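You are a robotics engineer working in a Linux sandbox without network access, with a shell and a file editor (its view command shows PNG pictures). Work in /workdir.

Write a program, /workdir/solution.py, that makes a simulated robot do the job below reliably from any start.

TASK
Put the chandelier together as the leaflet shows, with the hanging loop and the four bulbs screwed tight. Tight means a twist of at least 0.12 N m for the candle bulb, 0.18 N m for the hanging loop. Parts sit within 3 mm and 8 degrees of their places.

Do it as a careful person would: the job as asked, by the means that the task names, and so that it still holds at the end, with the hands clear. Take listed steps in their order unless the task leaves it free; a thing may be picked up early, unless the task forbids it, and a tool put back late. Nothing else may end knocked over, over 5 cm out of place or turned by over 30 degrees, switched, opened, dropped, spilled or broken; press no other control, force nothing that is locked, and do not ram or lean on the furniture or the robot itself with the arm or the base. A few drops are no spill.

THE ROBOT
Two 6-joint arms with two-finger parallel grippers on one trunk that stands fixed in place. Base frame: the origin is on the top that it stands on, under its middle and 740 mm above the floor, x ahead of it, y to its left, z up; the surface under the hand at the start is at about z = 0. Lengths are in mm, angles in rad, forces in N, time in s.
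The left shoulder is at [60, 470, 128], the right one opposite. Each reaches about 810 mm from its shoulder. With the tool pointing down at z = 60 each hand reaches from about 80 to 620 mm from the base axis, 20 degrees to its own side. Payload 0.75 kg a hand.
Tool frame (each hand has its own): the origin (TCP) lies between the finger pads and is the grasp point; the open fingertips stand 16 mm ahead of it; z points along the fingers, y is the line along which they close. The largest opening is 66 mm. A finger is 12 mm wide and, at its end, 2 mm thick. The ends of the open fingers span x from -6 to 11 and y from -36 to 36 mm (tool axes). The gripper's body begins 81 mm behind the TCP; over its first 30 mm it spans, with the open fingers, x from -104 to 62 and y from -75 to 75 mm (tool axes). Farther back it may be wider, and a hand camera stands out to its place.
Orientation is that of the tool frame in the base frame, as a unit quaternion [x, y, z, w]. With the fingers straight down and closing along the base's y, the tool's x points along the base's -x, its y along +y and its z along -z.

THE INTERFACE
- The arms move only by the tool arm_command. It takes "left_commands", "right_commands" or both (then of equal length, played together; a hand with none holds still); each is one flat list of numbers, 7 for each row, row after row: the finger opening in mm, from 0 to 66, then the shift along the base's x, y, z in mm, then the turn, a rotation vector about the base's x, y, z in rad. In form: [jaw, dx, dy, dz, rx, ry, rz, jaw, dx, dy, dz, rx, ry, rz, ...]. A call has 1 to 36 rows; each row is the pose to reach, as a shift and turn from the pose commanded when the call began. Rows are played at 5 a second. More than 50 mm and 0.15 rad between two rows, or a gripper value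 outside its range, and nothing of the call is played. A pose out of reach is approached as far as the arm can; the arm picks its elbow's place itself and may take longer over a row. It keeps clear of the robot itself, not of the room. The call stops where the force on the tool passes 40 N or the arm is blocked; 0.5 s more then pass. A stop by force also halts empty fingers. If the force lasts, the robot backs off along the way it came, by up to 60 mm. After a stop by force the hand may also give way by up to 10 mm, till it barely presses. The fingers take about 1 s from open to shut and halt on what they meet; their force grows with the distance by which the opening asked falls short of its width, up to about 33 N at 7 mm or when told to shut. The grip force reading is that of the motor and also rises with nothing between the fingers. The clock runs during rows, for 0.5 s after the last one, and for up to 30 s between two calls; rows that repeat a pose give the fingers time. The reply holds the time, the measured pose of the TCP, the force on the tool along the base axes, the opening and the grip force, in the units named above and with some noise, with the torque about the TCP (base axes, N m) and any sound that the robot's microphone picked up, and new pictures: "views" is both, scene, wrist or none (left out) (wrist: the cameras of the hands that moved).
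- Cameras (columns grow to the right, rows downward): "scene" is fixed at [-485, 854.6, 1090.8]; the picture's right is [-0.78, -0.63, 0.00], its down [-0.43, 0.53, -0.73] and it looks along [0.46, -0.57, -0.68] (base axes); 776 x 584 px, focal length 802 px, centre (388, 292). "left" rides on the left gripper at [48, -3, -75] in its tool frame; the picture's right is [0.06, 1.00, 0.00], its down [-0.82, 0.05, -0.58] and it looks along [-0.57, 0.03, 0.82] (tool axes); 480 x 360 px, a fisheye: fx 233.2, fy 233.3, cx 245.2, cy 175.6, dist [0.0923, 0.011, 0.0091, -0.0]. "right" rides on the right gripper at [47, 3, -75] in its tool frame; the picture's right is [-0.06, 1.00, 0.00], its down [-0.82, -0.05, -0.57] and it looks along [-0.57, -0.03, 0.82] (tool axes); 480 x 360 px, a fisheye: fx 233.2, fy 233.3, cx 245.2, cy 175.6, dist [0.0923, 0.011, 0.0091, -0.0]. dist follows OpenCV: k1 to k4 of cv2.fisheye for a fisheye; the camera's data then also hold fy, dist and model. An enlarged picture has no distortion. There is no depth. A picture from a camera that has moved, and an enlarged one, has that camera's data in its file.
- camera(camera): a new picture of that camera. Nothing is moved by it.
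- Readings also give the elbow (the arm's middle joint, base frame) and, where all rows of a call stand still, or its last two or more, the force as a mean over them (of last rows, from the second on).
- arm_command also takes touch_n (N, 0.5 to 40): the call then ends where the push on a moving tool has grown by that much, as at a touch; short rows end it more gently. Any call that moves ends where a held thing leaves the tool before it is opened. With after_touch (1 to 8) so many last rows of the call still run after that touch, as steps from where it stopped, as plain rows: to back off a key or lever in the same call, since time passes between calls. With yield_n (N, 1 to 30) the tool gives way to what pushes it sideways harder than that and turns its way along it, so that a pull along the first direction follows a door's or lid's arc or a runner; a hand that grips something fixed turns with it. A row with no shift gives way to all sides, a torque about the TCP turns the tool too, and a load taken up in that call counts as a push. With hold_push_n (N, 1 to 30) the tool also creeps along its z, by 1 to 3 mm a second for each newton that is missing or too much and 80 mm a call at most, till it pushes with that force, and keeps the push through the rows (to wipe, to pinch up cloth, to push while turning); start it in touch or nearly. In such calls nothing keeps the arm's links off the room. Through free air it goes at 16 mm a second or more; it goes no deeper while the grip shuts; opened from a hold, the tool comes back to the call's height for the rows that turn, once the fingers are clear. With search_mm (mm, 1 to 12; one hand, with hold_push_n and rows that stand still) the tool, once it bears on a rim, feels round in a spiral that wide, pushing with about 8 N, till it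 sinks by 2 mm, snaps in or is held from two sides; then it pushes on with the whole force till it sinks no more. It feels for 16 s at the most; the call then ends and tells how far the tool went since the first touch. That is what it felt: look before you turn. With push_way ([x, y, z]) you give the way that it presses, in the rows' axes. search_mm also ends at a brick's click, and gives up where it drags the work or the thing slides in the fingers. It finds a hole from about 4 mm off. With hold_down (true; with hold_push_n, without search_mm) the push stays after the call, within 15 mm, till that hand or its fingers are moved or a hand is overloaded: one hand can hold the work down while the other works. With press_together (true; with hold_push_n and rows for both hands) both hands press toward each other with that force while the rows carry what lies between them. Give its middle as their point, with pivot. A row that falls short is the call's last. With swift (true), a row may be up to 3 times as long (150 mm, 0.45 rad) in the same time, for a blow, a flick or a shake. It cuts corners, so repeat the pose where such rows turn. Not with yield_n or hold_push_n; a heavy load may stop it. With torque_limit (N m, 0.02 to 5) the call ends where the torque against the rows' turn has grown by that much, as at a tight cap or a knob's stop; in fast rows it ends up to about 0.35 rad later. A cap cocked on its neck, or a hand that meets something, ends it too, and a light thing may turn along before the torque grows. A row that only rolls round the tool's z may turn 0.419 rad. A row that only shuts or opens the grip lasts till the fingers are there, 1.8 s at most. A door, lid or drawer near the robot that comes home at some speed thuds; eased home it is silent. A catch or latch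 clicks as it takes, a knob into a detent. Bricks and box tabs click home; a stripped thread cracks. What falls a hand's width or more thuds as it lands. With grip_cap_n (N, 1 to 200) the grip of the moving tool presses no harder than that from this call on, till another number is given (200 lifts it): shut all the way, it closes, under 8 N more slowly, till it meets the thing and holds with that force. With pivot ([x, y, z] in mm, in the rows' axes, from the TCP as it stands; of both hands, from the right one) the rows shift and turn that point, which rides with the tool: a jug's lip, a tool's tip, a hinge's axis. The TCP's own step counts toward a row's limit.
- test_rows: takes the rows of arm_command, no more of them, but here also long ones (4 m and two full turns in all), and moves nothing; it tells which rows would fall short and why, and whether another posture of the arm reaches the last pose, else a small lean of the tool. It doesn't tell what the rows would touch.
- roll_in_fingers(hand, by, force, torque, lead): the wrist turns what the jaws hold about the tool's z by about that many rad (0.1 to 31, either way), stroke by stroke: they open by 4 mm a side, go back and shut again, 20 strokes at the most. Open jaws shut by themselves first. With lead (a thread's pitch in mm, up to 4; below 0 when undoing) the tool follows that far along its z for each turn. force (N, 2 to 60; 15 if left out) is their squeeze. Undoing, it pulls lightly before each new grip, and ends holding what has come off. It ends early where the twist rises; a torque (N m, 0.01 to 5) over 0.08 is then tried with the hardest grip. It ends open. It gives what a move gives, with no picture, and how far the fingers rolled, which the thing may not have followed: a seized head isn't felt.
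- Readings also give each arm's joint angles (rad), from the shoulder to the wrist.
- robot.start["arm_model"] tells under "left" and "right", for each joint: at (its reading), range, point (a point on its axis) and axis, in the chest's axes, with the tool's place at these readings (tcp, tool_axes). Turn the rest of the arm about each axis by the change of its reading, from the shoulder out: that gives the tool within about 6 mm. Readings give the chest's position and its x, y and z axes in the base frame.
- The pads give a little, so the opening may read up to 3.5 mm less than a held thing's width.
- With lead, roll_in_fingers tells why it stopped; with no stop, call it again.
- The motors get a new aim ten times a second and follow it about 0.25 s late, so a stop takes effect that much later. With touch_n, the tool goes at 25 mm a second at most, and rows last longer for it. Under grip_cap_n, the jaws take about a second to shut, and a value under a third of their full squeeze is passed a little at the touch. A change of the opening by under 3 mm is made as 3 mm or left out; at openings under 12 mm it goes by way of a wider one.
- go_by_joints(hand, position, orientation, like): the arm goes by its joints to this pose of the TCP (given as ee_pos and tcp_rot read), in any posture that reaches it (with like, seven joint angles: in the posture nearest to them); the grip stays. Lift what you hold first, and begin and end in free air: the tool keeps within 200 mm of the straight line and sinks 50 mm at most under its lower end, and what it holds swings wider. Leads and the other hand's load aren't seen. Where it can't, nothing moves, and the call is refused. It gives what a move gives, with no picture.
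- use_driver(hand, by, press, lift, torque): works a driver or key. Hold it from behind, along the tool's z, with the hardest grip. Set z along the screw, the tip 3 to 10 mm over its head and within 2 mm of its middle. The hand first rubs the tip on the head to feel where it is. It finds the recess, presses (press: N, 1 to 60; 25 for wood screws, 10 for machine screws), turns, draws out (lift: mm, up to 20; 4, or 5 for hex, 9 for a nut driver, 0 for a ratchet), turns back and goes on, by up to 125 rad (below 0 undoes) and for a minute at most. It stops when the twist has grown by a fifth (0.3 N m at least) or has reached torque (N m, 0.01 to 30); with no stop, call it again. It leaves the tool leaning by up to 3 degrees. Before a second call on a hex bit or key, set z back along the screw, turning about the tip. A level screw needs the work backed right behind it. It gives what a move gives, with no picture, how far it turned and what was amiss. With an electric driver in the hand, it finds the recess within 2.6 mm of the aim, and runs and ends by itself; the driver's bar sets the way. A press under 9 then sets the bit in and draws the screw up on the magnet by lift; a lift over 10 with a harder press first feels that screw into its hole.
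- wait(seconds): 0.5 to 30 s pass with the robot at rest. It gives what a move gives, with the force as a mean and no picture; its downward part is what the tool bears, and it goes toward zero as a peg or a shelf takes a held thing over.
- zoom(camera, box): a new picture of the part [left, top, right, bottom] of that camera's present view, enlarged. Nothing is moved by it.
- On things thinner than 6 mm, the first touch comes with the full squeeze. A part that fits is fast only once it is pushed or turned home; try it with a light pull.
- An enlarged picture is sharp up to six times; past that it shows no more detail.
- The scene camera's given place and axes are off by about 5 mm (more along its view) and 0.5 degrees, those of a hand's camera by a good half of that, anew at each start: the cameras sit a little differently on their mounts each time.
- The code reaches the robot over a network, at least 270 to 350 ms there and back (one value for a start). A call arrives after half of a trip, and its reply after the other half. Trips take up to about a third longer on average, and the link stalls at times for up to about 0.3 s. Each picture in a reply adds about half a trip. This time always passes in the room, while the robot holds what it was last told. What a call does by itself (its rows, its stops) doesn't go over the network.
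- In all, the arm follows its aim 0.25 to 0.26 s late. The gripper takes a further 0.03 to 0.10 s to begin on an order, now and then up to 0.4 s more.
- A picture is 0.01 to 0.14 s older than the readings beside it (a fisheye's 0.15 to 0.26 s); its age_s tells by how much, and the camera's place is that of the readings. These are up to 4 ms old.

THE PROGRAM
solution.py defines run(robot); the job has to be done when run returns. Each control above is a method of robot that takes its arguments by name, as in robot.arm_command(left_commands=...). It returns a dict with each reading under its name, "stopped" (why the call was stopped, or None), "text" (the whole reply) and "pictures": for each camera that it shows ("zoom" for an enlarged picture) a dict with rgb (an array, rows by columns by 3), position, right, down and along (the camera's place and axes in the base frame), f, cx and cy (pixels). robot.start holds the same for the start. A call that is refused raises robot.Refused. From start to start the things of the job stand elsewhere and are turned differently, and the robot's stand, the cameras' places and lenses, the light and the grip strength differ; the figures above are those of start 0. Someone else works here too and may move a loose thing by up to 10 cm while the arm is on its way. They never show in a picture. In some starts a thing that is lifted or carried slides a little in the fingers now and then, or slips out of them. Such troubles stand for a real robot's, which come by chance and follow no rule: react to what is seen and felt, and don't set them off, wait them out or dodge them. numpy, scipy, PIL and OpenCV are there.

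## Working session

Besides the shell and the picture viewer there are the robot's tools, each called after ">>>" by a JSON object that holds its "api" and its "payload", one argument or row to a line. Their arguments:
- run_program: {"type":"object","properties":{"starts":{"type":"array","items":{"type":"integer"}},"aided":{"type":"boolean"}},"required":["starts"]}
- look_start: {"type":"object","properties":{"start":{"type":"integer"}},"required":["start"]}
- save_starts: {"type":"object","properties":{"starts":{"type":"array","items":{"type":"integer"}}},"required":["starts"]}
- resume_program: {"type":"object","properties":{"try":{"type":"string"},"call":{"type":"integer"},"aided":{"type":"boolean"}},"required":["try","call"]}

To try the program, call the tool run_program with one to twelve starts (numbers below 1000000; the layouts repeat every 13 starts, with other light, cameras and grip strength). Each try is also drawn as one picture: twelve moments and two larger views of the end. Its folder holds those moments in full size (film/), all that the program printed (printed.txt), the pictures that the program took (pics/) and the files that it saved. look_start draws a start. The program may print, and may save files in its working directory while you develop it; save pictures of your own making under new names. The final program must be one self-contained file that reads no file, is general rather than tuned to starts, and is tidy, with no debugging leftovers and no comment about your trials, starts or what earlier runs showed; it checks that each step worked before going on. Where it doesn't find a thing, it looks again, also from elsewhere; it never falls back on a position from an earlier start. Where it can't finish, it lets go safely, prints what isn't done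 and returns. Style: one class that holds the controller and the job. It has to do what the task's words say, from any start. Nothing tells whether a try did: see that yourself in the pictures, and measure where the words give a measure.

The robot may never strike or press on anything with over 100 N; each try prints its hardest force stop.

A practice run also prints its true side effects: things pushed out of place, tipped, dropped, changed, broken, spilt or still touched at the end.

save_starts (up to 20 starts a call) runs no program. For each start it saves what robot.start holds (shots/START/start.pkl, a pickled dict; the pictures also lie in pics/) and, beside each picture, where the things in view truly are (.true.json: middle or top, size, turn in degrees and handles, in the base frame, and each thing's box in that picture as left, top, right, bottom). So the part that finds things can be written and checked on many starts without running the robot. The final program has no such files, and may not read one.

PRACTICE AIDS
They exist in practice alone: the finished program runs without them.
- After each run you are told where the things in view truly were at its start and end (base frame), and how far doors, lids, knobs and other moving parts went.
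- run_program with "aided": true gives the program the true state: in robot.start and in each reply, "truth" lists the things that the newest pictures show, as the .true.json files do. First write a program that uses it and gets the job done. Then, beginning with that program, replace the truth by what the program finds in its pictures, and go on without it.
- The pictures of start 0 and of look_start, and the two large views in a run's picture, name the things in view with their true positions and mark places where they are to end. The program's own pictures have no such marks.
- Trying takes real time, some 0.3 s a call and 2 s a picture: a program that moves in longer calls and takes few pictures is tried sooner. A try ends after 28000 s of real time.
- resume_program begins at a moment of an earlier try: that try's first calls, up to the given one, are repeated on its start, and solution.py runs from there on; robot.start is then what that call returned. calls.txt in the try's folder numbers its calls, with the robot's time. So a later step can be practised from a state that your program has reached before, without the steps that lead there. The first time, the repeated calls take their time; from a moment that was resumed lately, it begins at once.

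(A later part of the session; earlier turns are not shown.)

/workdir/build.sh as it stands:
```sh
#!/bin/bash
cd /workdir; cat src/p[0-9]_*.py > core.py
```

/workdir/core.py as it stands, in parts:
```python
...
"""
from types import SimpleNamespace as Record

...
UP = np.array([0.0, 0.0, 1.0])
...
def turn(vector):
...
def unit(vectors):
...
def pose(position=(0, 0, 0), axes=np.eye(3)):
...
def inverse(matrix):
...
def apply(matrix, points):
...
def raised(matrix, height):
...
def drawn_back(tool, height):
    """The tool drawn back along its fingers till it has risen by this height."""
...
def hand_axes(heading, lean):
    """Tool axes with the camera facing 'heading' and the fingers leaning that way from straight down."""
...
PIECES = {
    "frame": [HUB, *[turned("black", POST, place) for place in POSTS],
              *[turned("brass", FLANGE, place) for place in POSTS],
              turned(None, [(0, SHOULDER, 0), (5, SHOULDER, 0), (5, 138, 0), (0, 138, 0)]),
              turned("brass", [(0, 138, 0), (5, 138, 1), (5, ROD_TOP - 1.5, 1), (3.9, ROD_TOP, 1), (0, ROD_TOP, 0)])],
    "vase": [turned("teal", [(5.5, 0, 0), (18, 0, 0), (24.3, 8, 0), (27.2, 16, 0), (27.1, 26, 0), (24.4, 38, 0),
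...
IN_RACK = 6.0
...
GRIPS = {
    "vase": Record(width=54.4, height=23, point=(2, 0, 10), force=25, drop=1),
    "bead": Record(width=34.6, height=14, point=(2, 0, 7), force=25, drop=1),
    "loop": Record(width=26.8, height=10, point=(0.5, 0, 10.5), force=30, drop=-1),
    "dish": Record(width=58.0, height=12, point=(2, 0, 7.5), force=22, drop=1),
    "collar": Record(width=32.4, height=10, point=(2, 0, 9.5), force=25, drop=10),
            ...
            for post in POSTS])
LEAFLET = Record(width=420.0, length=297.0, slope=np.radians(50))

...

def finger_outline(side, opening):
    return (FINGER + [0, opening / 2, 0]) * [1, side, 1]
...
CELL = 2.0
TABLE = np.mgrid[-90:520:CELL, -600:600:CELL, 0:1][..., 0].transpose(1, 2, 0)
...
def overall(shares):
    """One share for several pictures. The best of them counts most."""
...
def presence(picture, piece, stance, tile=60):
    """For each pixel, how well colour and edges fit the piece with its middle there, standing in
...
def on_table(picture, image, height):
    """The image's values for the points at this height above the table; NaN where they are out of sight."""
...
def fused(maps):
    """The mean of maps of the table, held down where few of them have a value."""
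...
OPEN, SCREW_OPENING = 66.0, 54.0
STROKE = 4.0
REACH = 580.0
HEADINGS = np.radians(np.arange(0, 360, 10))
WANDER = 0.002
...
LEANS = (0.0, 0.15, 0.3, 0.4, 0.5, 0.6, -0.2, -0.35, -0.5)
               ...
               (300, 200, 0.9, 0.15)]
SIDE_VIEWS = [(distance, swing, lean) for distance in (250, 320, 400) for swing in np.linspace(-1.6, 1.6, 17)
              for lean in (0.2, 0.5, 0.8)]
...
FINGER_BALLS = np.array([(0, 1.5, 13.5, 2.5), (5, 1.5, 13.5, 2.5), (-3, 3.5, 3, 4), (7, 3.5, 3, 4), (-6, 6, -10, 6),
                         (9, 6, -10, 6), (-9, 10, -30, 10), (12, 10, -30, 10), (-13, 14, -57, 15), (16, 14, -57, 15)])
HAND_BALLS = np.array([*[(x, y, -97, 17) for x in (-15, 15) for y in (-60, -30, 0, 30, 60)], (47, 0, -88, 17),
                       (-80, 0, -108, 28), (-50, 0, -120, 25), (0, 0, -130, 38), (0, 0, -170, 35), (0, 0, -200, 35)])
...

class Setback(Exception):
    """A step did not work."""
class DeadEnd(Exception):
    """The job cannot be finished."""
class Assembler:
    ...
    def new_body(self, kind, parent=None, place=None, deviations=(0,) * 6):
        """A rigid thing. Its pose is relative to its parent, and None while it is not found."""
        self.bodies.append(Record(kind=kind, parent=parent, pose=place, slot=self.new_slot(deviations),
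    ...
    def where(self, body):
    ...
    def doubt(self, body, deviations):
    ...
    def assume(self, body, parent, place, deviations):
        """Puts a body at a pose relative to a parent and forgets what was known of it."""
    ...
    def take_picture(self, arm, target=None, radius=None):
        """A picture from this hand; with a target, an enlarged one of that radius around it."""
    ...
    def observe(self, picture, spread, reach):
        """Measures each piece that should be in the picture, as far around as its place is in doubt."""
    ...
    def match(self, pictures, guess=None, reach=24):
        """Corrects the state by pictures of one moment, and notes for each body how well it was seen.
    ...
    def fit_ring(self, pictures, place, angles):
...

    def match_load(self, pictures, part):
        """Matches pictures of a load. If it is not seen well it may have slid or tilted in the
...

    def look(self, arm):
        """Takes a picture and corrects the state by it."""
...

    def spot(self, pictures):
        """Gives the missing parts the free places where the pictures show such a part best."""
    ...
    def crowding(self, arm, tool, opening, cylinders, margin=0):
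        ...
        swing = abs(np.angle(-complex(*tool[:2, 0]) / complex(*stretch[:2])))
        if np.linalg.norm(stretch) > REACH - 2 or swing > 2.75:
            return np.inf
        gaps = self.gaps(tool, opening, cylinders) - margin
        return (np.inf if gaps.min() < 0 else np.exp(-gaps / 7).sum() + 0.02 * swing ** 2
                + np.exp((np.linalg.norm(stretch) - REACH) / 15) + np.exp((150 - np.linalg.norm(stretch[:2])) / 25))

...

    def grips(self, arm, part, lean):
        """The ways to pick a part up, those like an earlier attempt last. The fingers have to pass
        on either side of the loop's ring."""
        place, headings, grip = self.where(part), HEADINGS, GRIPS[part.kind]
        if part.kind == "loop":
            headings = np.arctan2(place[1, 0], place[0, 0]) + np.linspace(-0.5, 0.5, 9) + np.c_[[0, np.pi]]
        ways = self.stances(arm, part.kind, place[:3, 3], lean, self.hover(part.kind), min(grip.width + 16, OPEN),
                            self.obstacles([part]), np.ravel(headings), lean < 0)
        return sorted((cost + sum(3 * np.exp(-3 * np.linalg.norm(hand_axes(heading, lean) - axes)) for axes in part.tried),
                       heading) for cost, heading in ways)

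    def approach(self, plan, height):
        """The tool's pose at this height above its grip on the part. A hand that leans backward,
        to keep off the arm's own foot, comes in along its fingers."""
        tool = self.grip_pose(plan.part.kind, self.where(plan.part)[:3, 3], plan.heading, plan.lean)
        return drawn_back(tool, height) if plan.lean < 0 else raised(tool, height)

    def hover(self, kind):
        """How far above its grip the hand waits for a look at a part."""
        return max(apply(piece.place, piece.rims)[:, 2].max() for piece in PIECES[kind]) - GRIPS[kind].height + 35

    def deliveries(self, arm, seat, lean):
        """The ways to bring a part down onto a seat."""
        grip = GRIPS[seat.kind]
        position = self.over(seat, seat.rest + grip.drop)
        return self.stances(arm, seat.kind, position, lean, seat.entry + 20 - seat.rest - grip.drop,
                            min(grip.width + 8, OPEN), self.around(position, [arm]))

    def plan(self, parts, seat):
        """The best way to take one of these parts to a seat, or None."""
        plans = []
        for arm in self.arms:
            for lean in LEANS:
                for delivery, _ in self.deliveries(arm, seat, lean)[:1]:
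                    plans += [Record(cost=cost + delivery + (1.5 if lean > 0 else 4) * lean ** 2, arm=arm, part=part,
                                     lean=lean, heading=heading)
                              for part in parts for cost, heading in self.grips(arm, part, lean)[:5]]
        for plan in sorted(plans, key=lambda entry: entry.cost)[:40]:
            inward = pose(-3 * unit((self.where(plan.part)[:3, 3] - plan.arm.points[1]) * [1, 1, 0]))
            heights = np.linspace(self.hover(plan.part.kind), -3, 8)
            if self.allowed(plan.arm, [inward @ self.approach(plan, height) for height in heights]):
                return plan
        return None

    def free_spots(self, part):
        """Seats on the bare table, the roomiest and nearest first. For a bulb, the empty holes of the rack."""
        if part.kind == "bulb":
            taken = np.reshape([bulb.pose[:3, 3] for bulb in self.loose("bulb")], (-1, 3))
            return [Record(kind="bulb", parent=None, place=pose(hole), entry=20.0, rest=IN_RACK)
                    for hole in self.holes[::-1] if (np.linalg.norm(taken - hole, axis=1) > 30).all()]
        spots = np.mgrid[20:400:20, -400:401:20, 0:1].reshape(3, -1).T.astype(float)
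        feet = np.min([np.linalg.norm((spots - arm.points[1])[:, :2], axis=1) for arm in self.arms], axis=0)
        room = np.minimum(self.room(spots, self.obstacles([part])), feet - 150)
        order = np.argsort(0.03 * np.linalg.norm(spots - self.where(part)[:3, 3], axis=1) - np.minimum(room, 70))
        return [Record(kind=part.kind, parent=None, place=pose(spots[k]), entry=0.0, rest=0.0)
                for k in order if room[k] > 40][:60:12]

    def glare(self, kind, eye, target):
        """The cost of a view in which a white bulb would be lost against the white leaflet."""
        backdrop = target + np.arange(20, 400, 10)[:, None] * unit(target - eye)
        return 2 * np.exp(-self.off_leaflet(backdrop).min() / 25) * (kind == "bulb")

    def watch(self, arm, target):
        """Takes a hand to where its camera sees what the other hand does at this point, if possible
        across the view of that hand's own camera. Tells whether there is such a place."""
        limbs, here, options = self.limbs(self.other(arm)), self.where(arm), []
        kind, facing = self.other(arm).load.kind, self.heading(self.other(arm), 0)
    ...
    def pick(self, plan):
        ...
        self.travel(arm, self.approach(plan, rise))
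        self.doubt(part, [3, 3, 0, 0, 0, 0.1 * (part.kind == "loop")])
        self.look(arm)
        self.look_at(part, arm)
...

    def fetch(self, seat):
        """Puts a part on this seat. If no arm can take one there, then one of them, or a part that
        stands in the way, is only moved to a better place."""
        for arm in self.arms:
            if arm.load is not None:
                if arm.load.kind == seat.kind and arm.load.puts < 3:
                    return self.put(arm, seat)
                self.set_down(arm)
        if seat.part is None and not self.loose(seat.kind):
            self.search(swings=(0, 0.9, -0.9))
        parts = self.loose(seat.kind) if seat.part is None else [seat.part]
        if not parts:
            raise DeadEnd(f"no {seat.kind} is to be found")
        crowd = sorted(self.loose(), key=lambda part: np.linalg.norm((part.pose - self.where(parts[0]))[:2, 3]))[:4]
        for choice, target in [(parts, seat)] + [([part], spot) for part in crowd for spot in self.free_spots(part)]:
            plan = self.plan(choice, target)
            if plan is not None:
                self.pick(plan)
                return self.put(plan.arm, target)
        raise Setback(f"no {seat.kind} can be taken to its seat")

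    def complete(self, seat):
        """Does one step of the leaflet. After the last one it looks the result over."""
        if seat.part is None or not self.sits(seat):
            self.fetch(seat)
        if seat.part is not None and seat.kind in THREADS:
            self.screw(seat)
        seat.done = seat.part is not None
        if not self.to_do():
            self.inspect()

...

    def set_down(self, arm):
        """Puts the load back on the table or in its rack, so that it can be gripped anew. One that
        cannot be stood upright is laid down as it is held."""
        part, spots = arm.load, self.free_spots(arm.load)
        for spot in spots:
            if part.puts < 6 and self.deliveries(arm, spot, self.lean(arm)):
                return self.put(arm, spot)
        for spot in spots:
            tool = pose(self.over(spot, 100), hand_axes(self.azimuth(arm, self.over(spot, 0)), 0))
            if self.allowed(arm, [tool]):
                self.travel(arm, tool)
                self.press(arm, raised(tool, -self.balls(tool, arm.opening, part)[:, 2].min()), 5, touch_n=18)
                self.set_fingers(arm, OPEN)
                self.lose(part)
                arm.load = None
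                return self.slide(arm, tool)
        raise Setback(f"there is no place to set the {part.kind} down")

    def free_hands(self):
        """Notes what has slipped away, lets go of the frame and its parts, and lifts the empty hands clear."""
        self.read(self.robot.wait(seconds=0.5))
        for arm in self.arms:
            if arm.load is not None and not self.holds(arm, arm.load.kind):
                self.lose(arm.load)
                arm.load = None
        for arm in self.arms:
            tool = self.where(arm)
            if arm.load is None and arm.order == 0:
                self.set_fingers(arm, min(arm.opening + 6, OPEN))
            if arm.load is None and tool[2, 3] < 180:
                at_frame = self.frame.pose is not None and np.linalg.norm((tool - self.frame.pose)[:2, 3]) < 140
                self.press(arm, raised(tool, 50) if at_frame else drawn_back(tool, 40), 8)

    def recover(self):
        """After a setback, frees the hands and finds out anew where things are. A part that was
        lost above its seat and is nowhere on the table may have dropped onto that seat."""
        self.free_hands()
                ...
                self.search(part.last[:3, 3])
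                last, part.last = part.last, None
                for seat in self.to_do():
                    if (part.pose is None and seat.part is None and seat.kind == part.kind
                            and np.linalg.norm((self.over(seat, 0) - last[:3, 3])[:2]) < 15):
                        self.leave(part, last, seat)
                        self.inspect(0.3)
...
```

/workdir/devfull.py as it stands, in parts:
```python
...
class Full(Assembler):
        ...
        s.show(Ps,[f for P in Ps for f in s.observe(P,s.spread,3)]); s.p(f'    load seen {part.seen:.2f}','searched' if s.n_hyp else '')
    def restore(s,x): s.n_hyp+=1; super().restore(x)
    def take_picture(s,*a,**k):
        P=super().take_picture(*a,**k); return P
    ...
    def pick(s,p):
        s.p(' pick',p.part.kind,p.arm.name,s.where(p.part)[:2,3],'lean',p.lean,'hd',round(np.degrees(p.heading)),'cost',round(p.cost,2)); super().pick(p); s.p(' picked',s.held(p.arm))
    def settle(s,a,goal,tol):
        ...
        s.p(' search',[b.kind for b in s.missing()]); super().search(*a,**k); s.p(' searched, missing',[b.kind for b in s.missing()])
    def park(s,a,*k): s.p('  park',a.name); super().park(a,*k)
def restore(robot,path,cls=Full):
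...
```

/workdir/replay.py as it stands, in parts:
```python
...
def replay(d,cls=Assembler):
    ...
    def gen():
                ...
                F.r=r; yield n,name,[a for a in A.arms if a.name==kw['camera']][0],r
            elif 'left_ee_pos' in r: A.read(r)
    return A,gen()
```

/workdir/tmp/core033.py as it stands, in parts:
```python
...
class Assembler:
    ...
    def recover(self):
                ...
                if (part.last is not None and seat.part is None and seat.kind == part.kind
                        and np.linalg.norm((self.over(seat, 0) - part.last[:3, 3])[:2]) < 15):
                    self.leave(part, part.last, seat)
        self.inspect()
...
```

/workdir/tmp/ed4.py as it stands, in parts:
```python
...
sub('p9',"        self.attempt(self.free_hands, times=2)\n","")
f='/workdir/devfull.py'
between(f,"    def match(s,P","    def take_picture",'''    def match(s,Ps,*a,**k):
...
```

View /workdir/tmp/ly112.png

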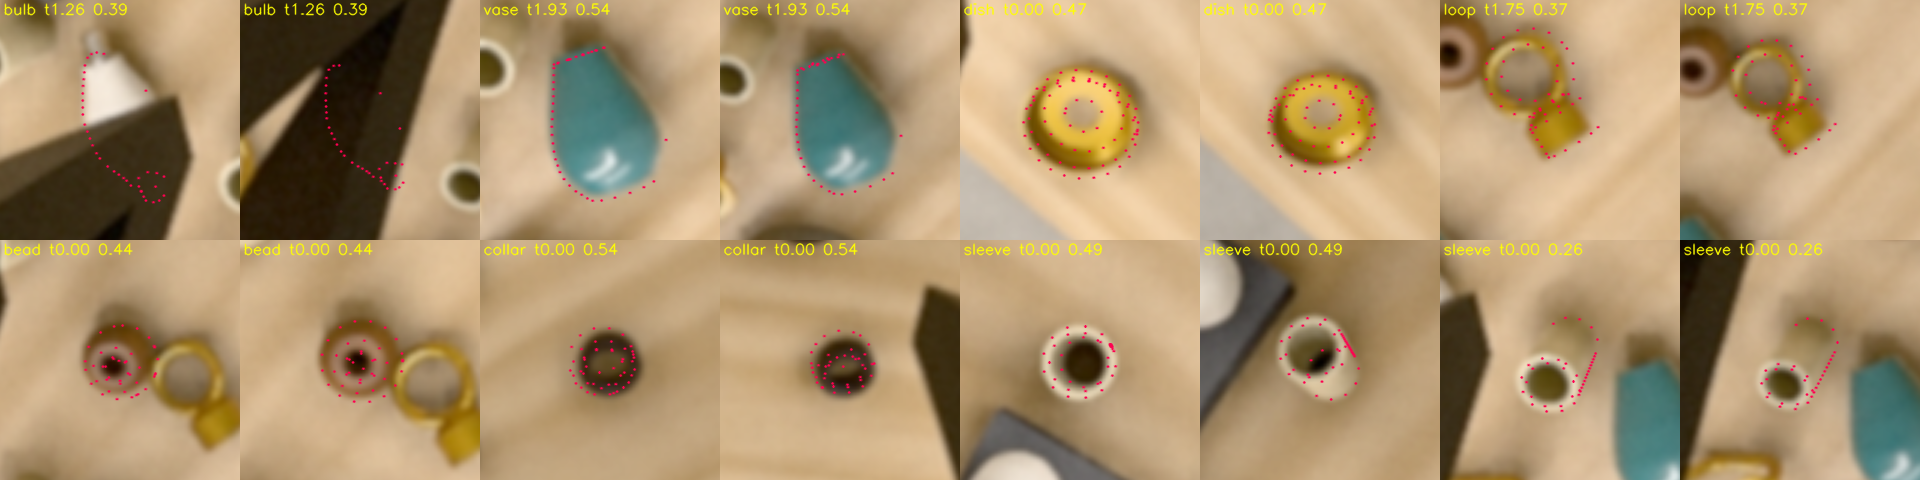

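View /workdir/tmp/ly114.png

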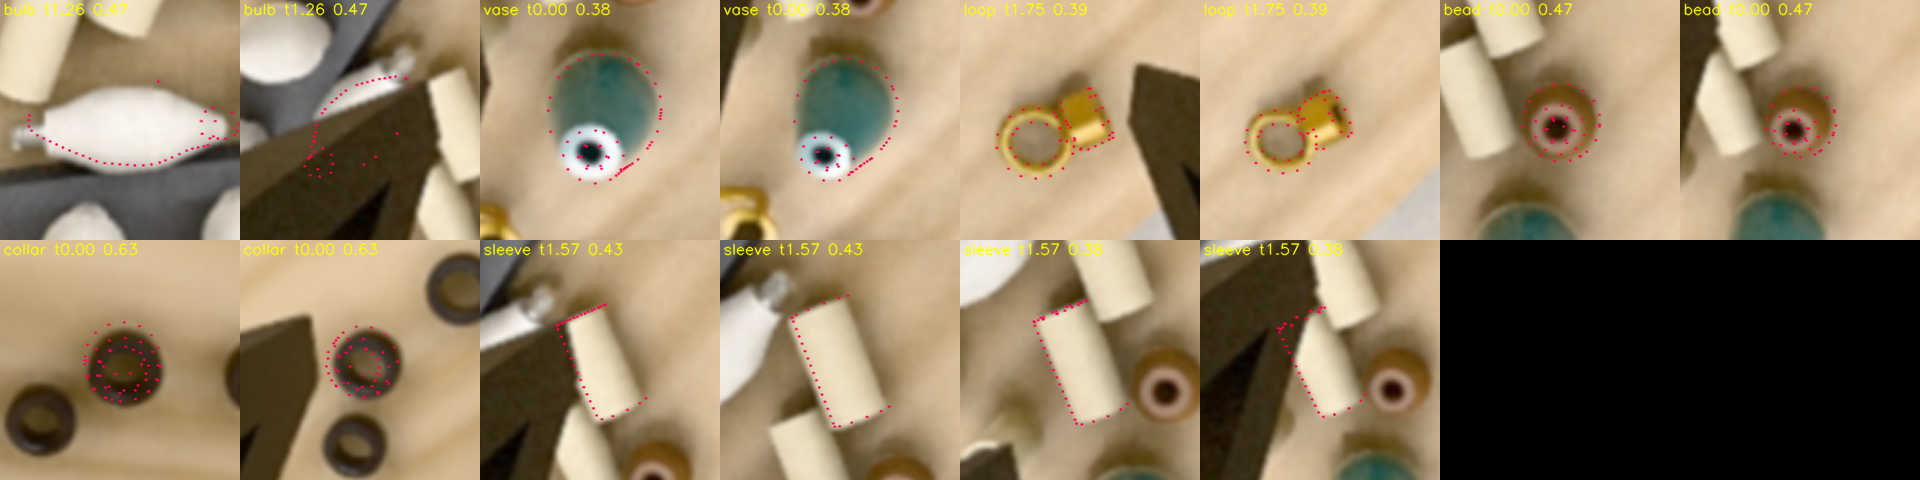

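```bash
cd /workdir && cat > tmp/leanmap.py <<'E'
import sys,pickle; sys.path.insert(0,'/workdir')
from devfull import *
A=Assembler.__new__(Assembler); A.__dict__.update(pickle.load(open('runs/035_start150/st/3.pkl','rb')))
arm=A.arms[0]; print(arm.limits.round(2).tolist(), arm.points[1], A.frame.pose[:3,3], A.leaflet[:3,3])
for lean in (-1,-0.8,-0.6,0.6,0.8,1.0):
    print('lean',lean)
    for d in (180,240,300,360,420,480):
        p=arm.points[1]*[1,1,0]+d*np.array([.6,-.8,0])+20*UP; az=A.azimuth(arm,p)
        s=''
        for sw in np.radians(np.arange(-180,180,10)):
            t=pose(p,hand_axes(az+sw,lean)); ok=A.posture(arm,t) is not None; c=A.crowding(arm,t,60,np.array([[9e3,0,1,0,1]]))<np.inf if A.leaflet is None or 1 else 0
            s+='#' if ok and c else 'p' if ok else 'c' if c else '.'
        print('  ',d,s)
print([(b.kind,b.pose[:2,3].round().tolist()) for b in A.loose()])
E
python3 tmp/leanmap.py
```

```text
[[-3.05, 3.05], [-1.82, 1.22], [0.03, 3.11], [-3.05, 3.05], [-1.83, 2.2], [-3.05, 3.05]] [ 59.9 470.2 128.1] [186.5  29.3   0.2] [352.  74.   0.]
lean -1
   180 .ccc#############################ccc
   240 .ccccc###############pppp#######cccc
   300 .ccccc#############pppppppp####cccc.
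   360 ..ccccc##########...pppppppppp#cccc.
   420 ..ccccc#######c........pppppppp.ccc.
   480 .......ppppp.............pppppp.....
lean -0.8
   180 .ccc#############################ccc
   240 .cccc###########################cccc
   300 ..cccc##############ppppppp#####ccc.
   360 ..cccc############ppppppppppp###ccc.
   420 ..ccc###########p...ppppppppppp#ccc.
   480 .....pppppppp...........ppppppppp...
lean -0.6
   180 .cc##############################ccc
   240 ..c################################.
   300 ..c###############################c.
   360 ..c#################pppppppp######c.
   420 ..c##############ppppppppppppp####c.
   480 ..ppppppppppppp.......ppppppppppppp.
lean 0.6
   180 ....c##########cccccc############p..
   240 ....#############cccc############p..
   300 ....############ccccc############pp.
   360 ...#############ccccc#############p.
   420 ...pppppp#######ccccc#############p.
   480 ....ppppppppppppp...ppppppppppppp...
lean 0.8
   180 ....cc#########ccccccc##########pp..
   240 ....c#########ccccccccc##########p..
   300 ....##########cccccccccc#########pp.
   360 ...p#pp#######cccccccccc#########pp.
   420 ...pppppppppp#ccccccccc##########pp.
   480 ......ppppppppp........pppppppp.....
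lean 1.0
   180 .....cccccccccccccccccc#########p...
   240 ....cc########cccccccccc#########p..
   300 ....#########ccccccccccc#########pp.
   360 ...pppppppp##cccccccccccc########pp.
   420 .....pppppppp.ccccccccccc#######c...
   480 .......pppppp............ppppp......
[('bulb', [269.0, -366.0]), ('bulb', [270.0, -234.0]), ('bulb', [270.0, -300.0]), ('bulb', [271.0, -168.0]), ('dish', [139.0, 229.0]), ('dish', [170.0, 347.0]), ('dish', [21.0, 219.0]), ('dish', [20.0, 326.0]), ('collar', [244.0, 278.0]), ('collar', [317.0, 349.0]), ('collar', [192.0, 430.0]), ('collar', [308.0, 171.0]), ('sleeve', [188.0, -356.0]), ('sleeve', [188.0, -107.0]), ('sleeve', [124.0, -172.0]), ('sleeve', [105.0, -243.0])]
```

```bash
cd /workdir && cp core.py tmp/core_before_lying.py && cp -r src tmp/src_before_lying && cat > tmp/ed7.py <<'E'
import sys; sys.path.insert(0,'/workdir')
from sub import *
sub('p2','''LEAFLET = Record(''','''
# How each kind lies when it has fallen over, and the tilt from which it still falls back onto its foot.
FALLEN = {"vase": Record(tilt=1.9, safe=0.35), "bead": Record(tilt=np.pi / 2, safe=0.4),
          "loop": Record(tilt=1.8, safe=0.45), "dish": Record(tilt=np.pi, safe=1.5),
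          "collar": Record(tilt=np.pi / 2, safe=0.6), "sleeve": Record(tilt=np.pi / 2, safe=0.25),
          "bulb": Record(tilt=1.35, safe=0)}
LEAFLET = Record(''')
sub('p2','''def finger_outline(side, opening):''','''def lowest(kind, place):
    """The height of the lowest point of a part at this pose."""
    rows = [(place @ piece.place)[2] for piece in PIECES[kind]]
    return min(z + (piece.corners @ [-np.hypot(x, y), up]).min() for piece, (x, y, up, z) in zip(PIECES[kind], rows))


def resting(kind, fallen=False, heading=0.0):
    """The pose of a loose part that stands or lies with its middle above the origin."""
    place = pose(axes=turn(heading * UP) @ turn([FALLEN[kind].tilt * fallen, 0, 0])) @ pose(-PIECES[kind][0].middle)
    return raised(place, IN_RACK * (kind == "bulb" and not fallen) - lowest(kind, place))


def finger_outline(side, opening):''')
sub('p4','''class Setback(Exception):''','''def bottom(tool, balls):
    """The height of the lowest point of these balls of a hand."""
    return (apply(tool, balls[:, :3])[:, 2] - balls[:, 3]).min()


class Setback(Exception):''')
sub('p4','''STROKE = 4.0
''','''STROKE = 4.0
TIP_CLEARANCE, HAND_CLEARANCE = 2.5, 12.0
''')
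sub('p4','''SIDE_VIEWS =''','''PART_VIEWS = [(distance, swing, lean) for distance, lean in ((220, 0.2), (220, -0.15), (310, -0.15))
              for swing in (-0.9, 0.9, 0)]
SIDE_VIEWS =''')
between('p5','''    def match_load(self''','''    def look(self, arm)''','''    def try_out(self, pictures, part, guesses):
        """Matches pictures for each guess (pose, deviations) at how a part lies. Gives how well
        the part was seen and the state for each, and leaves the state as it was."""
        before, results = self.snapshot(), []
        for place, deviations in guesses:
            self.assume(part, part.parent, place, deviations)
            self.match(pictures)
            results.append((part.seen, self.snapshot()))
            self.restore(before)
        return results

    def match_load(self, pictures, part):
        """Matches pictures of a load. If it is not seen well it may have slid or tilted in the
        fingers, so the likeliest such poses are tried too."""
        before, held = self.snapshot(), part.pose
        self.match(pictures)
        if part.seen > 0.7:
            return
        results = [(max(part.seen + 0.1, 0.35), self.snapshot())]
        tool, pivot = self.where(part.parent), pose(apply(held, GRIPS[part.kind].height * UP))
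        places = [tool @ pivot @ pose(slide * UP, turn([0, tilt, 0])) @ inverse(pivot) @ held
                  for tilt in np.linspace(-0.5, 0.5, 11) for slide in (-4, 0, 4, 8)]
        guesses = [(inverse(tool) @ place, [2.5, 0.6, 2.5, 0.02, 0.06, 0.1 * (part.kind == "loop")])
                   for place in self.ranked(pictures, PIECES[part.kind][0], places, 14)[:3]]
        self.restore(before)
        self.restore(max(results + self.try_out(pictures, part, guesses), key=lambda entry: entry[0])[1])

''')
between('p7','''    def spot(self''',None,'''    def has_fallen(self, part):
        return self.where(part)[2, 2] < 0.7

    def sighting(self, pictures, kind, fallen, heading):
        """The best score that the pictures give a part resting thus at a free place, and its pose there."""
        piece, stance, key = PIECES[kind][0], resting(kind, fallen, heading), (kind, fallen, heading)
        middle = apply(stance, piece.middle)
        for picture in pictures:
            if key not in picture.maps:
                picture.maps[key] = on_table(picture, presence(picture, piece, stance), middle[2])
        scores = fused([picture.maps[key] for picture in pictures])
        places, scores = TABLE[scores > 0.23], scores[scores > 0.23]
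        scores *= self.room(places + middle, self.obstacles()) > (3 if fallen else GRIPS[kind].width / 2 - 5)
        return (scores.max(), pose(places[scores.argmax()]) @ stance) if scores.any() else (0, None)

    def spot(self, pictures):
        """Gives the missing parts the free places where the pictures show such a part best. One that
        had been seen before may have fallen over."""
        for part in self.missing():
            stances = [(False, 0)] + [(True, heading) for heading in HEADINGS[:18:3] if part.last is not None]
            _, place = max((self.sighting(pictures, part.kind, *stance) for stance in stances), key=lambda entry: entry[0])
            if place is None:
                continue
            if part.kind == "loop" and part.last is None:
                cell = tuple(((place[:2, 3] - TABLE[0, 0, :2]) // CELL).astype(int))
                showing = [picture for picture in pictures if np.isfinite(picture.maps["loop", False, 0][cell])]
                place = self.fit_ring(showing, place, HEADINGS[:18])
            self.assume(part, None, place, [4, 4, 0.2, 0.002, 0.002, 0.15 * (part.kind == "loop")])
            if part.last is not None:
                self.examine(part)

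    def examine(self, part):
        """Looks closely from two sides at a part that has turned up again, to tell whether it stands
        or how it lies. If it is not there after all, it stays missing."""
        middle = apply(part.pose, PIECES[part.kind][0].middle)
        guesses = [(pose(middle * [1, 1, 0]) @ resting(part.kind, fallen, heading),
                    [4, 4, 3, 0.07, 0.07, 0.15] if fallen else [4, 4, 0.2, 0.002, 0.002, 0.15])
                   for fallen in (False, True) for heading in HEADINGS[::3]]
        arm, shares = self.nearest_arms(middle)[0], []
        for _ in islice(self.views(arm, [(middle, *view) for view in PART_VIEWS]), 2):
            results = self.try_out([self.take_picture(arm, middle, 90)], part, guesses)
            shares.append([seen for seen, _ in results])
            self.restore(results[overall(shares).argmax()][1])
        if shares and overall(shares).max() < 0.35:
            part.pose = None

    def nearest_arms(self, point):
        return sorted(self.arms, key=lambda arm: np.linalg.norm(arm.points[1] - point))

    def search(self, near=None, pictures=(), swings=(0.5, -0.5)):
        """Looks for the missing parts, first around a place and then all over the table."""
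        pictures, arms = list(pictures), self.arms if near is None else self.nearest_arms(near)
        if near is not None:
            entries = [(near * [1, 1, 0], 300, swing, lean) for swing, lean in ((-0.9, -0.2), (0, -0.1), (0.9, -0.2))]
            pictures += [self.look(arms[0]) for _ in self.views(arms[0], entries)]
            self.spot(pictures)
        for turned_by in swings:
            for arm in arms:
                if self.missing():
                    pictures += self.scan(arm, turned_by)
                    self.spot(pictures)

''')
sub('p1','''from types import''','''from itertools import islice
from types import''')
sub('p8','''        if np.linalg.norm(stretch) > REACH - 2 or swing > 2.75:
            return np.inf
''','''        if np.linalg.norm(stretch) > REACH - 2 or swing > 2.75:
            return np.inf
        if tool[2, 2] > -0.8 and (bottom(tool, HAND_BALLS) < HAND_CLEARANCE or self.posture(arm, tool) is None):
            return np.inf
''')
between('p8','''    def grips(self''','''    def hover(self''','''    def grips(self, arm, part, lean):
        """The ways to pick up a part that stands. The fingers have to pass on either side of the loop's ring."""
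        place, headings, grip = self.where(part), HEADINGS, GRIPS[part.kind]
        if part.kind == "loop":
            headings = np.arctan2(place[1, 0], place[0, 0]) + np.linspace(-0.5, 0.5, 9) + np.c_[[0, np.pi]]
        ways = self.stances(arm, part.kind, place[:3, 3], lean, self.hover(part.kind), min(grip.width + 16, OPEN),
                            self.obstacles([part]), np.ravel(headings), lean < 0)
        return [Record(cost=cost, arm=arm, part=part, lean=lean, heading=heading) for cost, heading in ways]

    def rescues(self, arm, part):
        """The ways to pick up a part that has fallen over. The further the hand leans toward its
        top end, the better it can stand it up."""
        axis, cylinders, plans = self.where(part)[:3, 2], self.obstacles([part]), []
        for heading in HEADINGS[::2] if part.kind == "dish" else np.arctan2(axis[1], axis[0]) + np.array([0, np.pi]):
            for lean in np.linspace(-1.1, 1.1, 45):
                plan = Record(arm=arm, part=part, lean=lean, heading=heading)
                plan.cost = 20 + 6 * np.arccos(-hand_axes(heading, lean)[:, 2] @ axis) + sum(
                    self.crowding(arm, self.approach(plan, height), min(GRIPS[part.kind].width + 16, OPEN), cylinders)
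                    for height in (0, self.hover(part.kind)))
                plans += [plan] * bool(plan.cost < np.inf)
        return plans

    def approach(self, plan, height):
        """The tool's pose at this height above its grip on the part. A hand that leans backward,
        to keep off the arm's own foot, comes in along its fingers."""
        rise = GRIPS[plan.part.kind].height * UP
        tool = self.grip_pose(plan.part.kind, apply(self.where(plan.part), rise) - rise, plan.heading, plan.lean)
        tool = drawn_back(tool, max(TIP_CLEARANCE - bottom(tool, FINGER_BALLS), 0))
        return drawn_back(tool, height) if plan.lean < 0 else raised(tool, height)

''')
between('p8','''    def plan(self''','''    def glare(self''','''    def plan(self, parts, seat):
        """The best way to take one of these parts to a seat, or None. Grips like an earlier one come late."""
        plans = []
        for arm in self.arms:
            plans += [plan for part in parts if self.has_fallen(part) for plan in self.rescues(arm, part)]
            for lean in LEANS:
                for delivery, _ in self.deliveries(arm, seat, lean)[:1]:
                    for plan in [plan for part in parts if not self.has_fallen(part) for plan in self.grips(arm, part, lean)]:
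                        plan.cost += delivery + (1.5 if lean > 0 else 4) * lean ** 2
                        plans.append(plan)
        for plan in plans:
            axes = hand_axes(plan.heading, plan.lean)
            plan.cost += sum(3 * np.exp(-3 * np.linalg.norm(axes - tried)) for tried in plan.part.tried)
        for plan in sorted(plans, key=lambda entry: entry.cost)[:150]:
            inward = pose(-3 * unit((self.where(plan.part)[:3, 3] - plan.arm.points[1]) * [1, 1, 0]))
            heights = np.linspace(self.hover(plan.part.kind), -3, 8)
            if self.allowed(plan.arm, [inward @ self.approach(plan, height) for height in heights]):
                return plan
        return None

    def bare_spots(self, part):
        """Seats on the bare table, the roomiest and nearest first."""
        spots = np.mgrid[20:400:20, -400:401:20, 0:1].reshape(3, -1).T.astype(float)
        feet = np.min([np.linalg.norm((spots - arm.points[1])[:, :2], axis=1) for arm in self.arms], axis=0)
        room = np.minimum(self.room(spots, self.obstacles([part])), feet - 150)
        order = np.argsort(0.06 * np.linalg.norm(spots - self.where(part)[:3, 3], axis=1) - np.minimum(room, 80))
        return [Record(kind=part.kind, parent=None, place=pose(spots[k]), entry=0.0, rest=0.0)
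                for k in order if room[k] > 40][:64:8]

    def free_spots(self, part):
        """Seats where a part can stand aside: on the bare table or, for a bulb, in an empty hole of the rack."""
        if part.kind != "bulb":
            return self.bare_spots(part)
        taken = np.reshape([bulb.pose[:3, 3] for bulb in self.loose("bulb")], (-1, 3))
        return [Record(kind="bulb", parent=None, place=pose(hole), entry=20.0, rest=IN_RACK)
                for hole in self.holes[::-1] if (np.linalg.norm(taken - hole, axis=1) > 30).all()]

''')
sub('p8','''self.doubt(part, [3, 3, 0, 0, 0, 0.1 * (part.kind == "loop")])
        self.look(arm)''','''self.doubt(part, [3, 3, 0, 0, 0, 0.1 * (part.kind == "loop")])
        self.look(arm)''')
sub('p8','''        if part.kind == "bulb":
            self.holes.append''','''        if part.kind == "bulb" and part.parent is None and not self.has_fallen(part):
            self.holes.append''')
between('p9','''    def fetch(self''','''    def complete(self''','''    def fetch(self, seat):
        """Puts a part on this seat. If no arm can take one there, then one of them, or a part that
        stands in the way, is only moved to a better place."""
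        for arm in self.arms:
            if arm.load is not None:
                return self.deliver(arm, seat)
        if seat.part is None and not self.loose(seat.kind):
            self.search(swings=(0, 0.9, -0.9))
        parts = self.loose(seat.kind) if seat.part is None else [seat.part]
        if not parts:
            raise DeadEnd(f"no {seat.kind} is to be found")
        crowd = sorted(self.loose(), key=lambda part: np.linalg.norm((part.pose - self.where(parts[0]))[:2, 3]))[:4]
        for choice, target in [(parts, seat)] + [([part], spot) for part in crowd for spot in self.free_spots(part)]:
            plan = self.plan(choice, target)
            if plan is not None:
                self.pick(plan)
                return self.deliver(plan.arm, target)
        raise Setback(f"no {seat.kind} can be taken to its seat")

    def deliver(self, arm, seat):
        """Puts the load on a seat if it belongs there and is held well enough. Otherwise it is set down.
        A bulb cannot stand by itself, so a poorer grip has to do for it."""
        part, lean = arm.load, self.lean(arm)
        upright = -0.58 < lean < 0.68 or part.kind == "bulb" and abs(lean) < 1
        if part.kind == seat.kind and part.puts < 3 and upright and self.deliveries(arm, seat, lean):
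            self.put(arm, seat)
        else:
            self.set_down(arm)

''')
between('p9','''    def set_down(self''','''    def free_hands(self''','''    def set_down(self, arm):
        """Puts the load back on the table or in its rack, so that it can be gripped anew."""
        for spot in self.free_spots(arm.load):
            if arm.load.puts < 6 and abs(self.lean(arm)) < 1 and self.deliveries(arm, spot, self.lean(arm)):
                return self.put(arm, spot)
        self.lay_down(arm)

    def lay_down(self, arm):
        """Lets the load go on the table, tilted so little that it falls onto its foot. If the hand cannot
        lean that far, the part is laid on its side where there is room for a grip from its top end."""
        part, held, fallen, tools = arm.load, self.lean(arm), FALLEN[arm.load.kind], {}
        for lean in np.linspace(-1.2, 1.2, 49):
            tool = pose(axes=hand_axes(0, lean))
            tool = raised(tool, TIP_CLEARANCE - min(lowest(part.kind, tool @ part.pose), bottom(tool, FINGER_BALLS)))
            if bottom(tool, HAND_BALLS) > HAND_CLEARANCE:
                tools[abs(held - lean)] = tool
        needed = [tools[min(tools)]]
        if min(tools) > fallen.safe:
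            needed = [tools[min(tools, key=lambda tilt: abs(tilt - fallen.tilt))],
                      pose(25 * UP, hand_axes(0, -0.7 if held > 0 else 0.9))]
        places = [spot.place @ pose(axes=turn(heading * UP)) for spot in self.bare_spots(part) for heading in HEADINGS]
        cylinders = self.obstacles([arm])
        costs = [sum(self.crowding(arm, place @ tool, OPEN, cylinders, 5) for tool in needed) for place in places]
        for k in np.argsort(costs)[:12]:
            tool = places[k] @ needed[0]
            if costs[k] < np.inf and self.allowed(arm, [raised(tool, 60), tool]):
                self.travel(arm, raised(tool, 25))
                self.slide(arm, tool, 5)
                self.set_fingers(arm, min(GRIPS[part.kind].width + 12, OPEN))
                self.lose(part)
                arm.load = None
                self.slide(arm, raised(tool, 60))
                return self.search(tool[:3, 3])
        raise Setback(f"there is no place to set the {part.kind} down")

''')
sub('p9','''                last, part.last = part.last, None
''','')
sub('p9','''(self.over(seat, 0) - last[:3, 3])[:2]) < 15):
                        self.leave(part, last, seat)''','''(self.over(seat, 0) - part.last[:3, 3])[:2]) < 15):
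                        self.leave(part, part.last, seat)''')
E
python3 tmp/ed7.py && ./build.sh && python3 -c "
import core
for k in core.PIECES:
    if k!='frame': print(k,core.resting(k)[:3,3].round(1),core.resting(k,True)[:3,3].round(1),core.apply(core.resting(k,True),core.PIECES[k][0].middle).round(1))"; grep -n "lowest" core.py | head -20
```

```text
vase [0. 0. 0.] [ 0.  32.2 35.4] [ 0.   0.  24.4]
bead [0. 0. 0.] [ 0.  14.  17.3] [ 0.   0.  17.3]
loop [0. 0. 0.] [ 0.   9.7 16.5] [ 0.   0.  14.2]
dish [0. 0. 0.] [ 0.  0. 17.] [0.  0.  8.5]
collar [0. 0. 0.] [ 0.   8.  16.2] [ 0.   0.  16.2]
sleeve [0. 0. 0.] [ 0. 25. 13.] [ 0.  0. 13.]
bulb [0. 0. 6.] [ 0.  49.5  8.4] [ 0.   0.  19.5]
252:def lowest(kind, place):
253:    """The height of the lowest point of a part at this pose."""
261:    return raised(place, IN_RACK * (kind == "bulb" and not fallen) - lowest(kind, place))
573:    """The height of the lowest point of these balls of a hand."""
1078:    def travel(self, arm, goal, first=True, lowest=90):
1079:        """Goes to a pose by the lowest route that keeps well clear of everything. If this arm
1086:        for height in range(lowest, 340, 30):
1109:    def park(self, arm, lowest=90):
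1112:            self.travel(arm, goal, False, lowest)
1129:                self.travel(arm, tool, lowest=90 if self.leaflet is not None else 180)
1747:            tool = raised(tool, TIP_CLEARANCE - min(lowest(part.kind, tool @ part.pose), bottom(tool, FINGER_BALLS)))
```

```bash
cd /workdir && python3 - <<'E'
import sys; sys.path.insert(0,'/workdir')
from sub import *
sub('p2','def lowest(kind, place):','def underside(kind, place):')
sub('p2','- lowest(kind, place))','- underside(kind, place))')
sub('p9','min(lowest(part.kind','min(underside(part.kind')
sub('devfull.py','''    def park(s,a,*k)''','''    def examine(s,part):
        s.p('  examine',part.kind,part.pose[:3,3],'axis',part.pose[:3,2]*10); s.quiet=1; s.tries=[]
        try: super().examine(part)
        finally: s.quiet=0
        s.p('  examined',None if part.pose is None else (apply(part.pose,PIECES[part.kind][0].middle),'tilt %.2f hd %.0f'%(np.arccos(min(part.pose[2,2],1)),np.degrees(np.arctan2(*part.pose[1::-1,2])))),' | '.join(s.tries)); del s.tries
    def try_out(s,Ps,part,guesses):
        R=super().try_out(Ps,part,guesses)
        if hasattr(s,'tries'):
            v=np.array([r[0] for r in R]); s.tries.append('up %.2f lying '%v[:12].max()+' '.join('%d'%(100*x) for x in v[12:]))
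            b=s.snapshot(); s.restore(R[v.argmax()][1]); s.show(Ps,[f for P in Ps for f in s.observe(P,s.spread,3)]); s.restore(b)
        return R
    def lay_down(s,a): s.p(' lay down',a.load.kind,'held %.2f'%s.lean(a)); super().lay_down(a)
    def lose(s,part): P=s.where(part); s.p('  lose',part.kind,P[:3,3],'tilt %.2f'%np.arccos(min(P[2,2],1))); super().lose(part)
    def park(s,a,*k)''')
sub('devfull.py','''def restore(s,x): s.n_hyp+=1;''','''n_hyp=0
    def restore(s,x): s.n_hyp+=1;''')
sub('devfull.py',"'lean',p.lean,","'lean',round(p.lean,2),")
E
./build.sh; cat > tmp/sol_topple.py <<'E'
import sys; sys.path.insert(0,'/workdir')
from devfull import *
class Topple(Full):
    def topple(s,part,rng):
        leans=(-0.6,-0.5,-0.35,0,0.3) if part.kind in('dish','collar','bead') else (0,-0.2,0.3,0.5)
        plans=sorted([p for arm in s.arms for lean in leans for p in s.grips(arm,part,lean)[:4]],key=lambda p:p.cost+8*leans.index(p.lean))
        plan=next(p for p in plans if s.allowed(p.arm,[s.approach(p,h) for h in (40,20,0)]))
        home=part.pose[:3,3]*[1,1,0]; s.pick(plan); arm=plan.arm; cyl=s.obstacles([arm]); opts=[]
        want={'dish':2.1,'collar':1.57,'bead':1.5}.get(part.kind,1.1); lean=min(s.lean(arm)+want,1.45)
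        for k in range(3000):
            off=rng.normal(0,25+k/30,3)*[1,1,0]; t=pose(home+off,hand_axes(rng.uniform(0,6.3),lean))
            t=raised(t,max(5-underside(part.kind,t@part.pose),15-bottom(t,HAND_BALLS))+rng.uniform(0,k/60))
            mid=apply(t@part.pose,PIECES[part.kind][0].middle)*[1,1,0]
            if s.room(mid[None],cyl)[0]>GRIPS[part.kind].width/2+12 and s.crowding(arm,t,OPEN,cyl,4)<np.inf and s.allowed(arm,[raised(t,90),t]): break
        else: raise Setback('no topple')
        s.travel(arm,raised(t,20)); s.slide(arm,t,5); s.p('TOPPLE',part.kind,'at',t[:3,3],'tilt %.2f'%(lean-s.lean(arm)))
        s.set_fingers(arm,66); s.lose(part); arm.load=None; s.slide(arm,raised(t,70))
    def step(s,part,seat):
        for arm in s.arms:
            if arm.load is not None: return s.deliver(arm,seat)
        if part.pose is None: s.search(swings=(0,))
        if part.pose is None: raise DeadEnd('not found')
        plan=s.plan([part],seat)
        if plan is None: s.save('noplan%d'%s.log.n); raise DeadEnd('no plan')
        s.pick(plan); s.deliver(plan.arm,seat)
    def assemble(s):
        s.survey(); rng=np.random.default_rng(int(s.robot.start['left_ee_pos'][0]*10)); nb=15
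        for n,kind in enumerate(KINDS):
            s.save('t%d'%n); s.p('CASE',n,kind)
            parts=[p for p in s.loose(kind) if not s.has_fallen(p)]
            if not parts: continue
            part=parts[rng.integers(len(parts))]
            try: s.topple(part,rng)
            except (Setback,StopIteration) as e:
                s.p('topple failed',e); s.attempt(s.recover)
                for a in s.arms:
                    if a.load is not None: s.attempt(s.set_down,a)
                continue
            s.save('down%d'%n); s.attempt(s.search,part.last[:3,3])
            seat=s.seats[nb] if kind=='bulb' else next(x for x in s.seats if x.kind==kind)
            try:
                for k in range(5):
                    if part.pose is not None and (seat.part is part or part.parent is None and not s.has_fallen(part)): break
                    s.attempt(s.step,part,seat) or s.attempt(s.recover,times=2)
                s.p('RESULT',kind,k,'upright' if part.pose is not None and not s.has_fallen(part) else 'FAILED')
                if seat.part is part: nb+=1; s.p('SCREWED',s.attempt(s.screw,seat)); seat.done=True
            except DeadEnd as e: s.p('RESULT',kind,'DEAD',e)
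        for a in s.arms: s.attempt(s.retire,a,times=2)
KINDS=['sleeve','dish','vase','loop','collar','bead','bulb']
def run(robot): go(Topple(robot))
E
cp tmp/sol_topple.py solution.py; cp core.py tmp/core036.py; python3 - <<'E'
import sys,pickle,time; sys.path.insert(0,'/workdir')
from devfull import *
class P(Assembler):
    def allowed(s,arm,tools): return all(s.posture(arm,t) is not None for t in tools)
A=P.__new__(P); A.__dict__.update(pickle.load(open('/workdir/runs/035_start150/st/0.pkl','rb')))
rng=np.random.default_rng(0)
for part in A.parts[::2]:
    t=time.time(); old=part.pose; seat=next(x for x in A.seats if x.kind==part.kind); p=A.plan([part],seat); t1=time.time()-t
    part.pose=pose(old[:3,3]*[1,1,0]+[55*(part.kind=='bulb'),0,0])@resting(part.kind,True,rng.uniform(0,6.3)); t=time.time(); p=A.plan([part],seat)
    print(part.kind,'%.1f %.1f s'%(t1,time.time()-t),None if p is None else (p.arm.name,round(p.lean,2),round(p.cost,1),round(np.arccos(-hand_axes(p.heading,p.lean)[:,2]@part.pose[:3,2]),2))); part.pose=old
E
```

```text
bulb 0.2 0.3 s ('right', np.float64(0.1), np.float64(29.8), np.float64(1.25))
bulb 0.2 0.3 s ('right', np.float64(-0.75), np.float64(24.8), np.float64(0.6))
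vase 0.3 0.4 s ('right', np.float64(0.45), np.float64(30.3), np.float64(1.45))
dish 0.3 1.1 s ('left', np.float64(0.95), np.float64(34.3), np.float64(2.19))
dish 0.3 1.1 s ('left', np.float64(0.95), np.float64(33.8), np.float64(2.19))
bead 0.3 0.4 s ('right', np.float64(0.55), np.float64(27.5), np.float64(1.02))
collar 0.3 0.3 s ('left', np.float64(0.6), np.float64(26.3), np.float64(0.97))
collar 0.3 0.3 s ('left', np.float64(0.3), np.float64(32.9), np.float64(1.87))
sleeve 0.2 0.3 s ('right', np.float64(0.2), np.float64(29.5), np.float64(1.37))
sleeve 0.2 0.3 s ('right', np.float64(0.3), np.float64(28.6), np.float64(1.27))/workdir/core.py:1299: RuntimeWarning: invalid value encountered in arccos
  plan.cost = 20 + 6 * np.arccos(-hand_axes(heading, lean)[:, 2] @ axis) + sum(
```

```bash
cd /workdir && python3 - <<'E'
import sys; sys.path.insert(0,'/workdir')
from sub import *
sub('p8','''                plan.cost = 20 + 6 * np.arccos(-hand_axes(heading, lean)[:, 2] @ axis) + sum(
''','''                plan.cost = 20 + 6 * np.arccos(np.clip(-hand_axes(heading, lean)[:, 2] @ axis, -1, 1)) + sum(
''')
E
./build.sh; cp core.py tmp/core036.py
```

```text
(no output)
```

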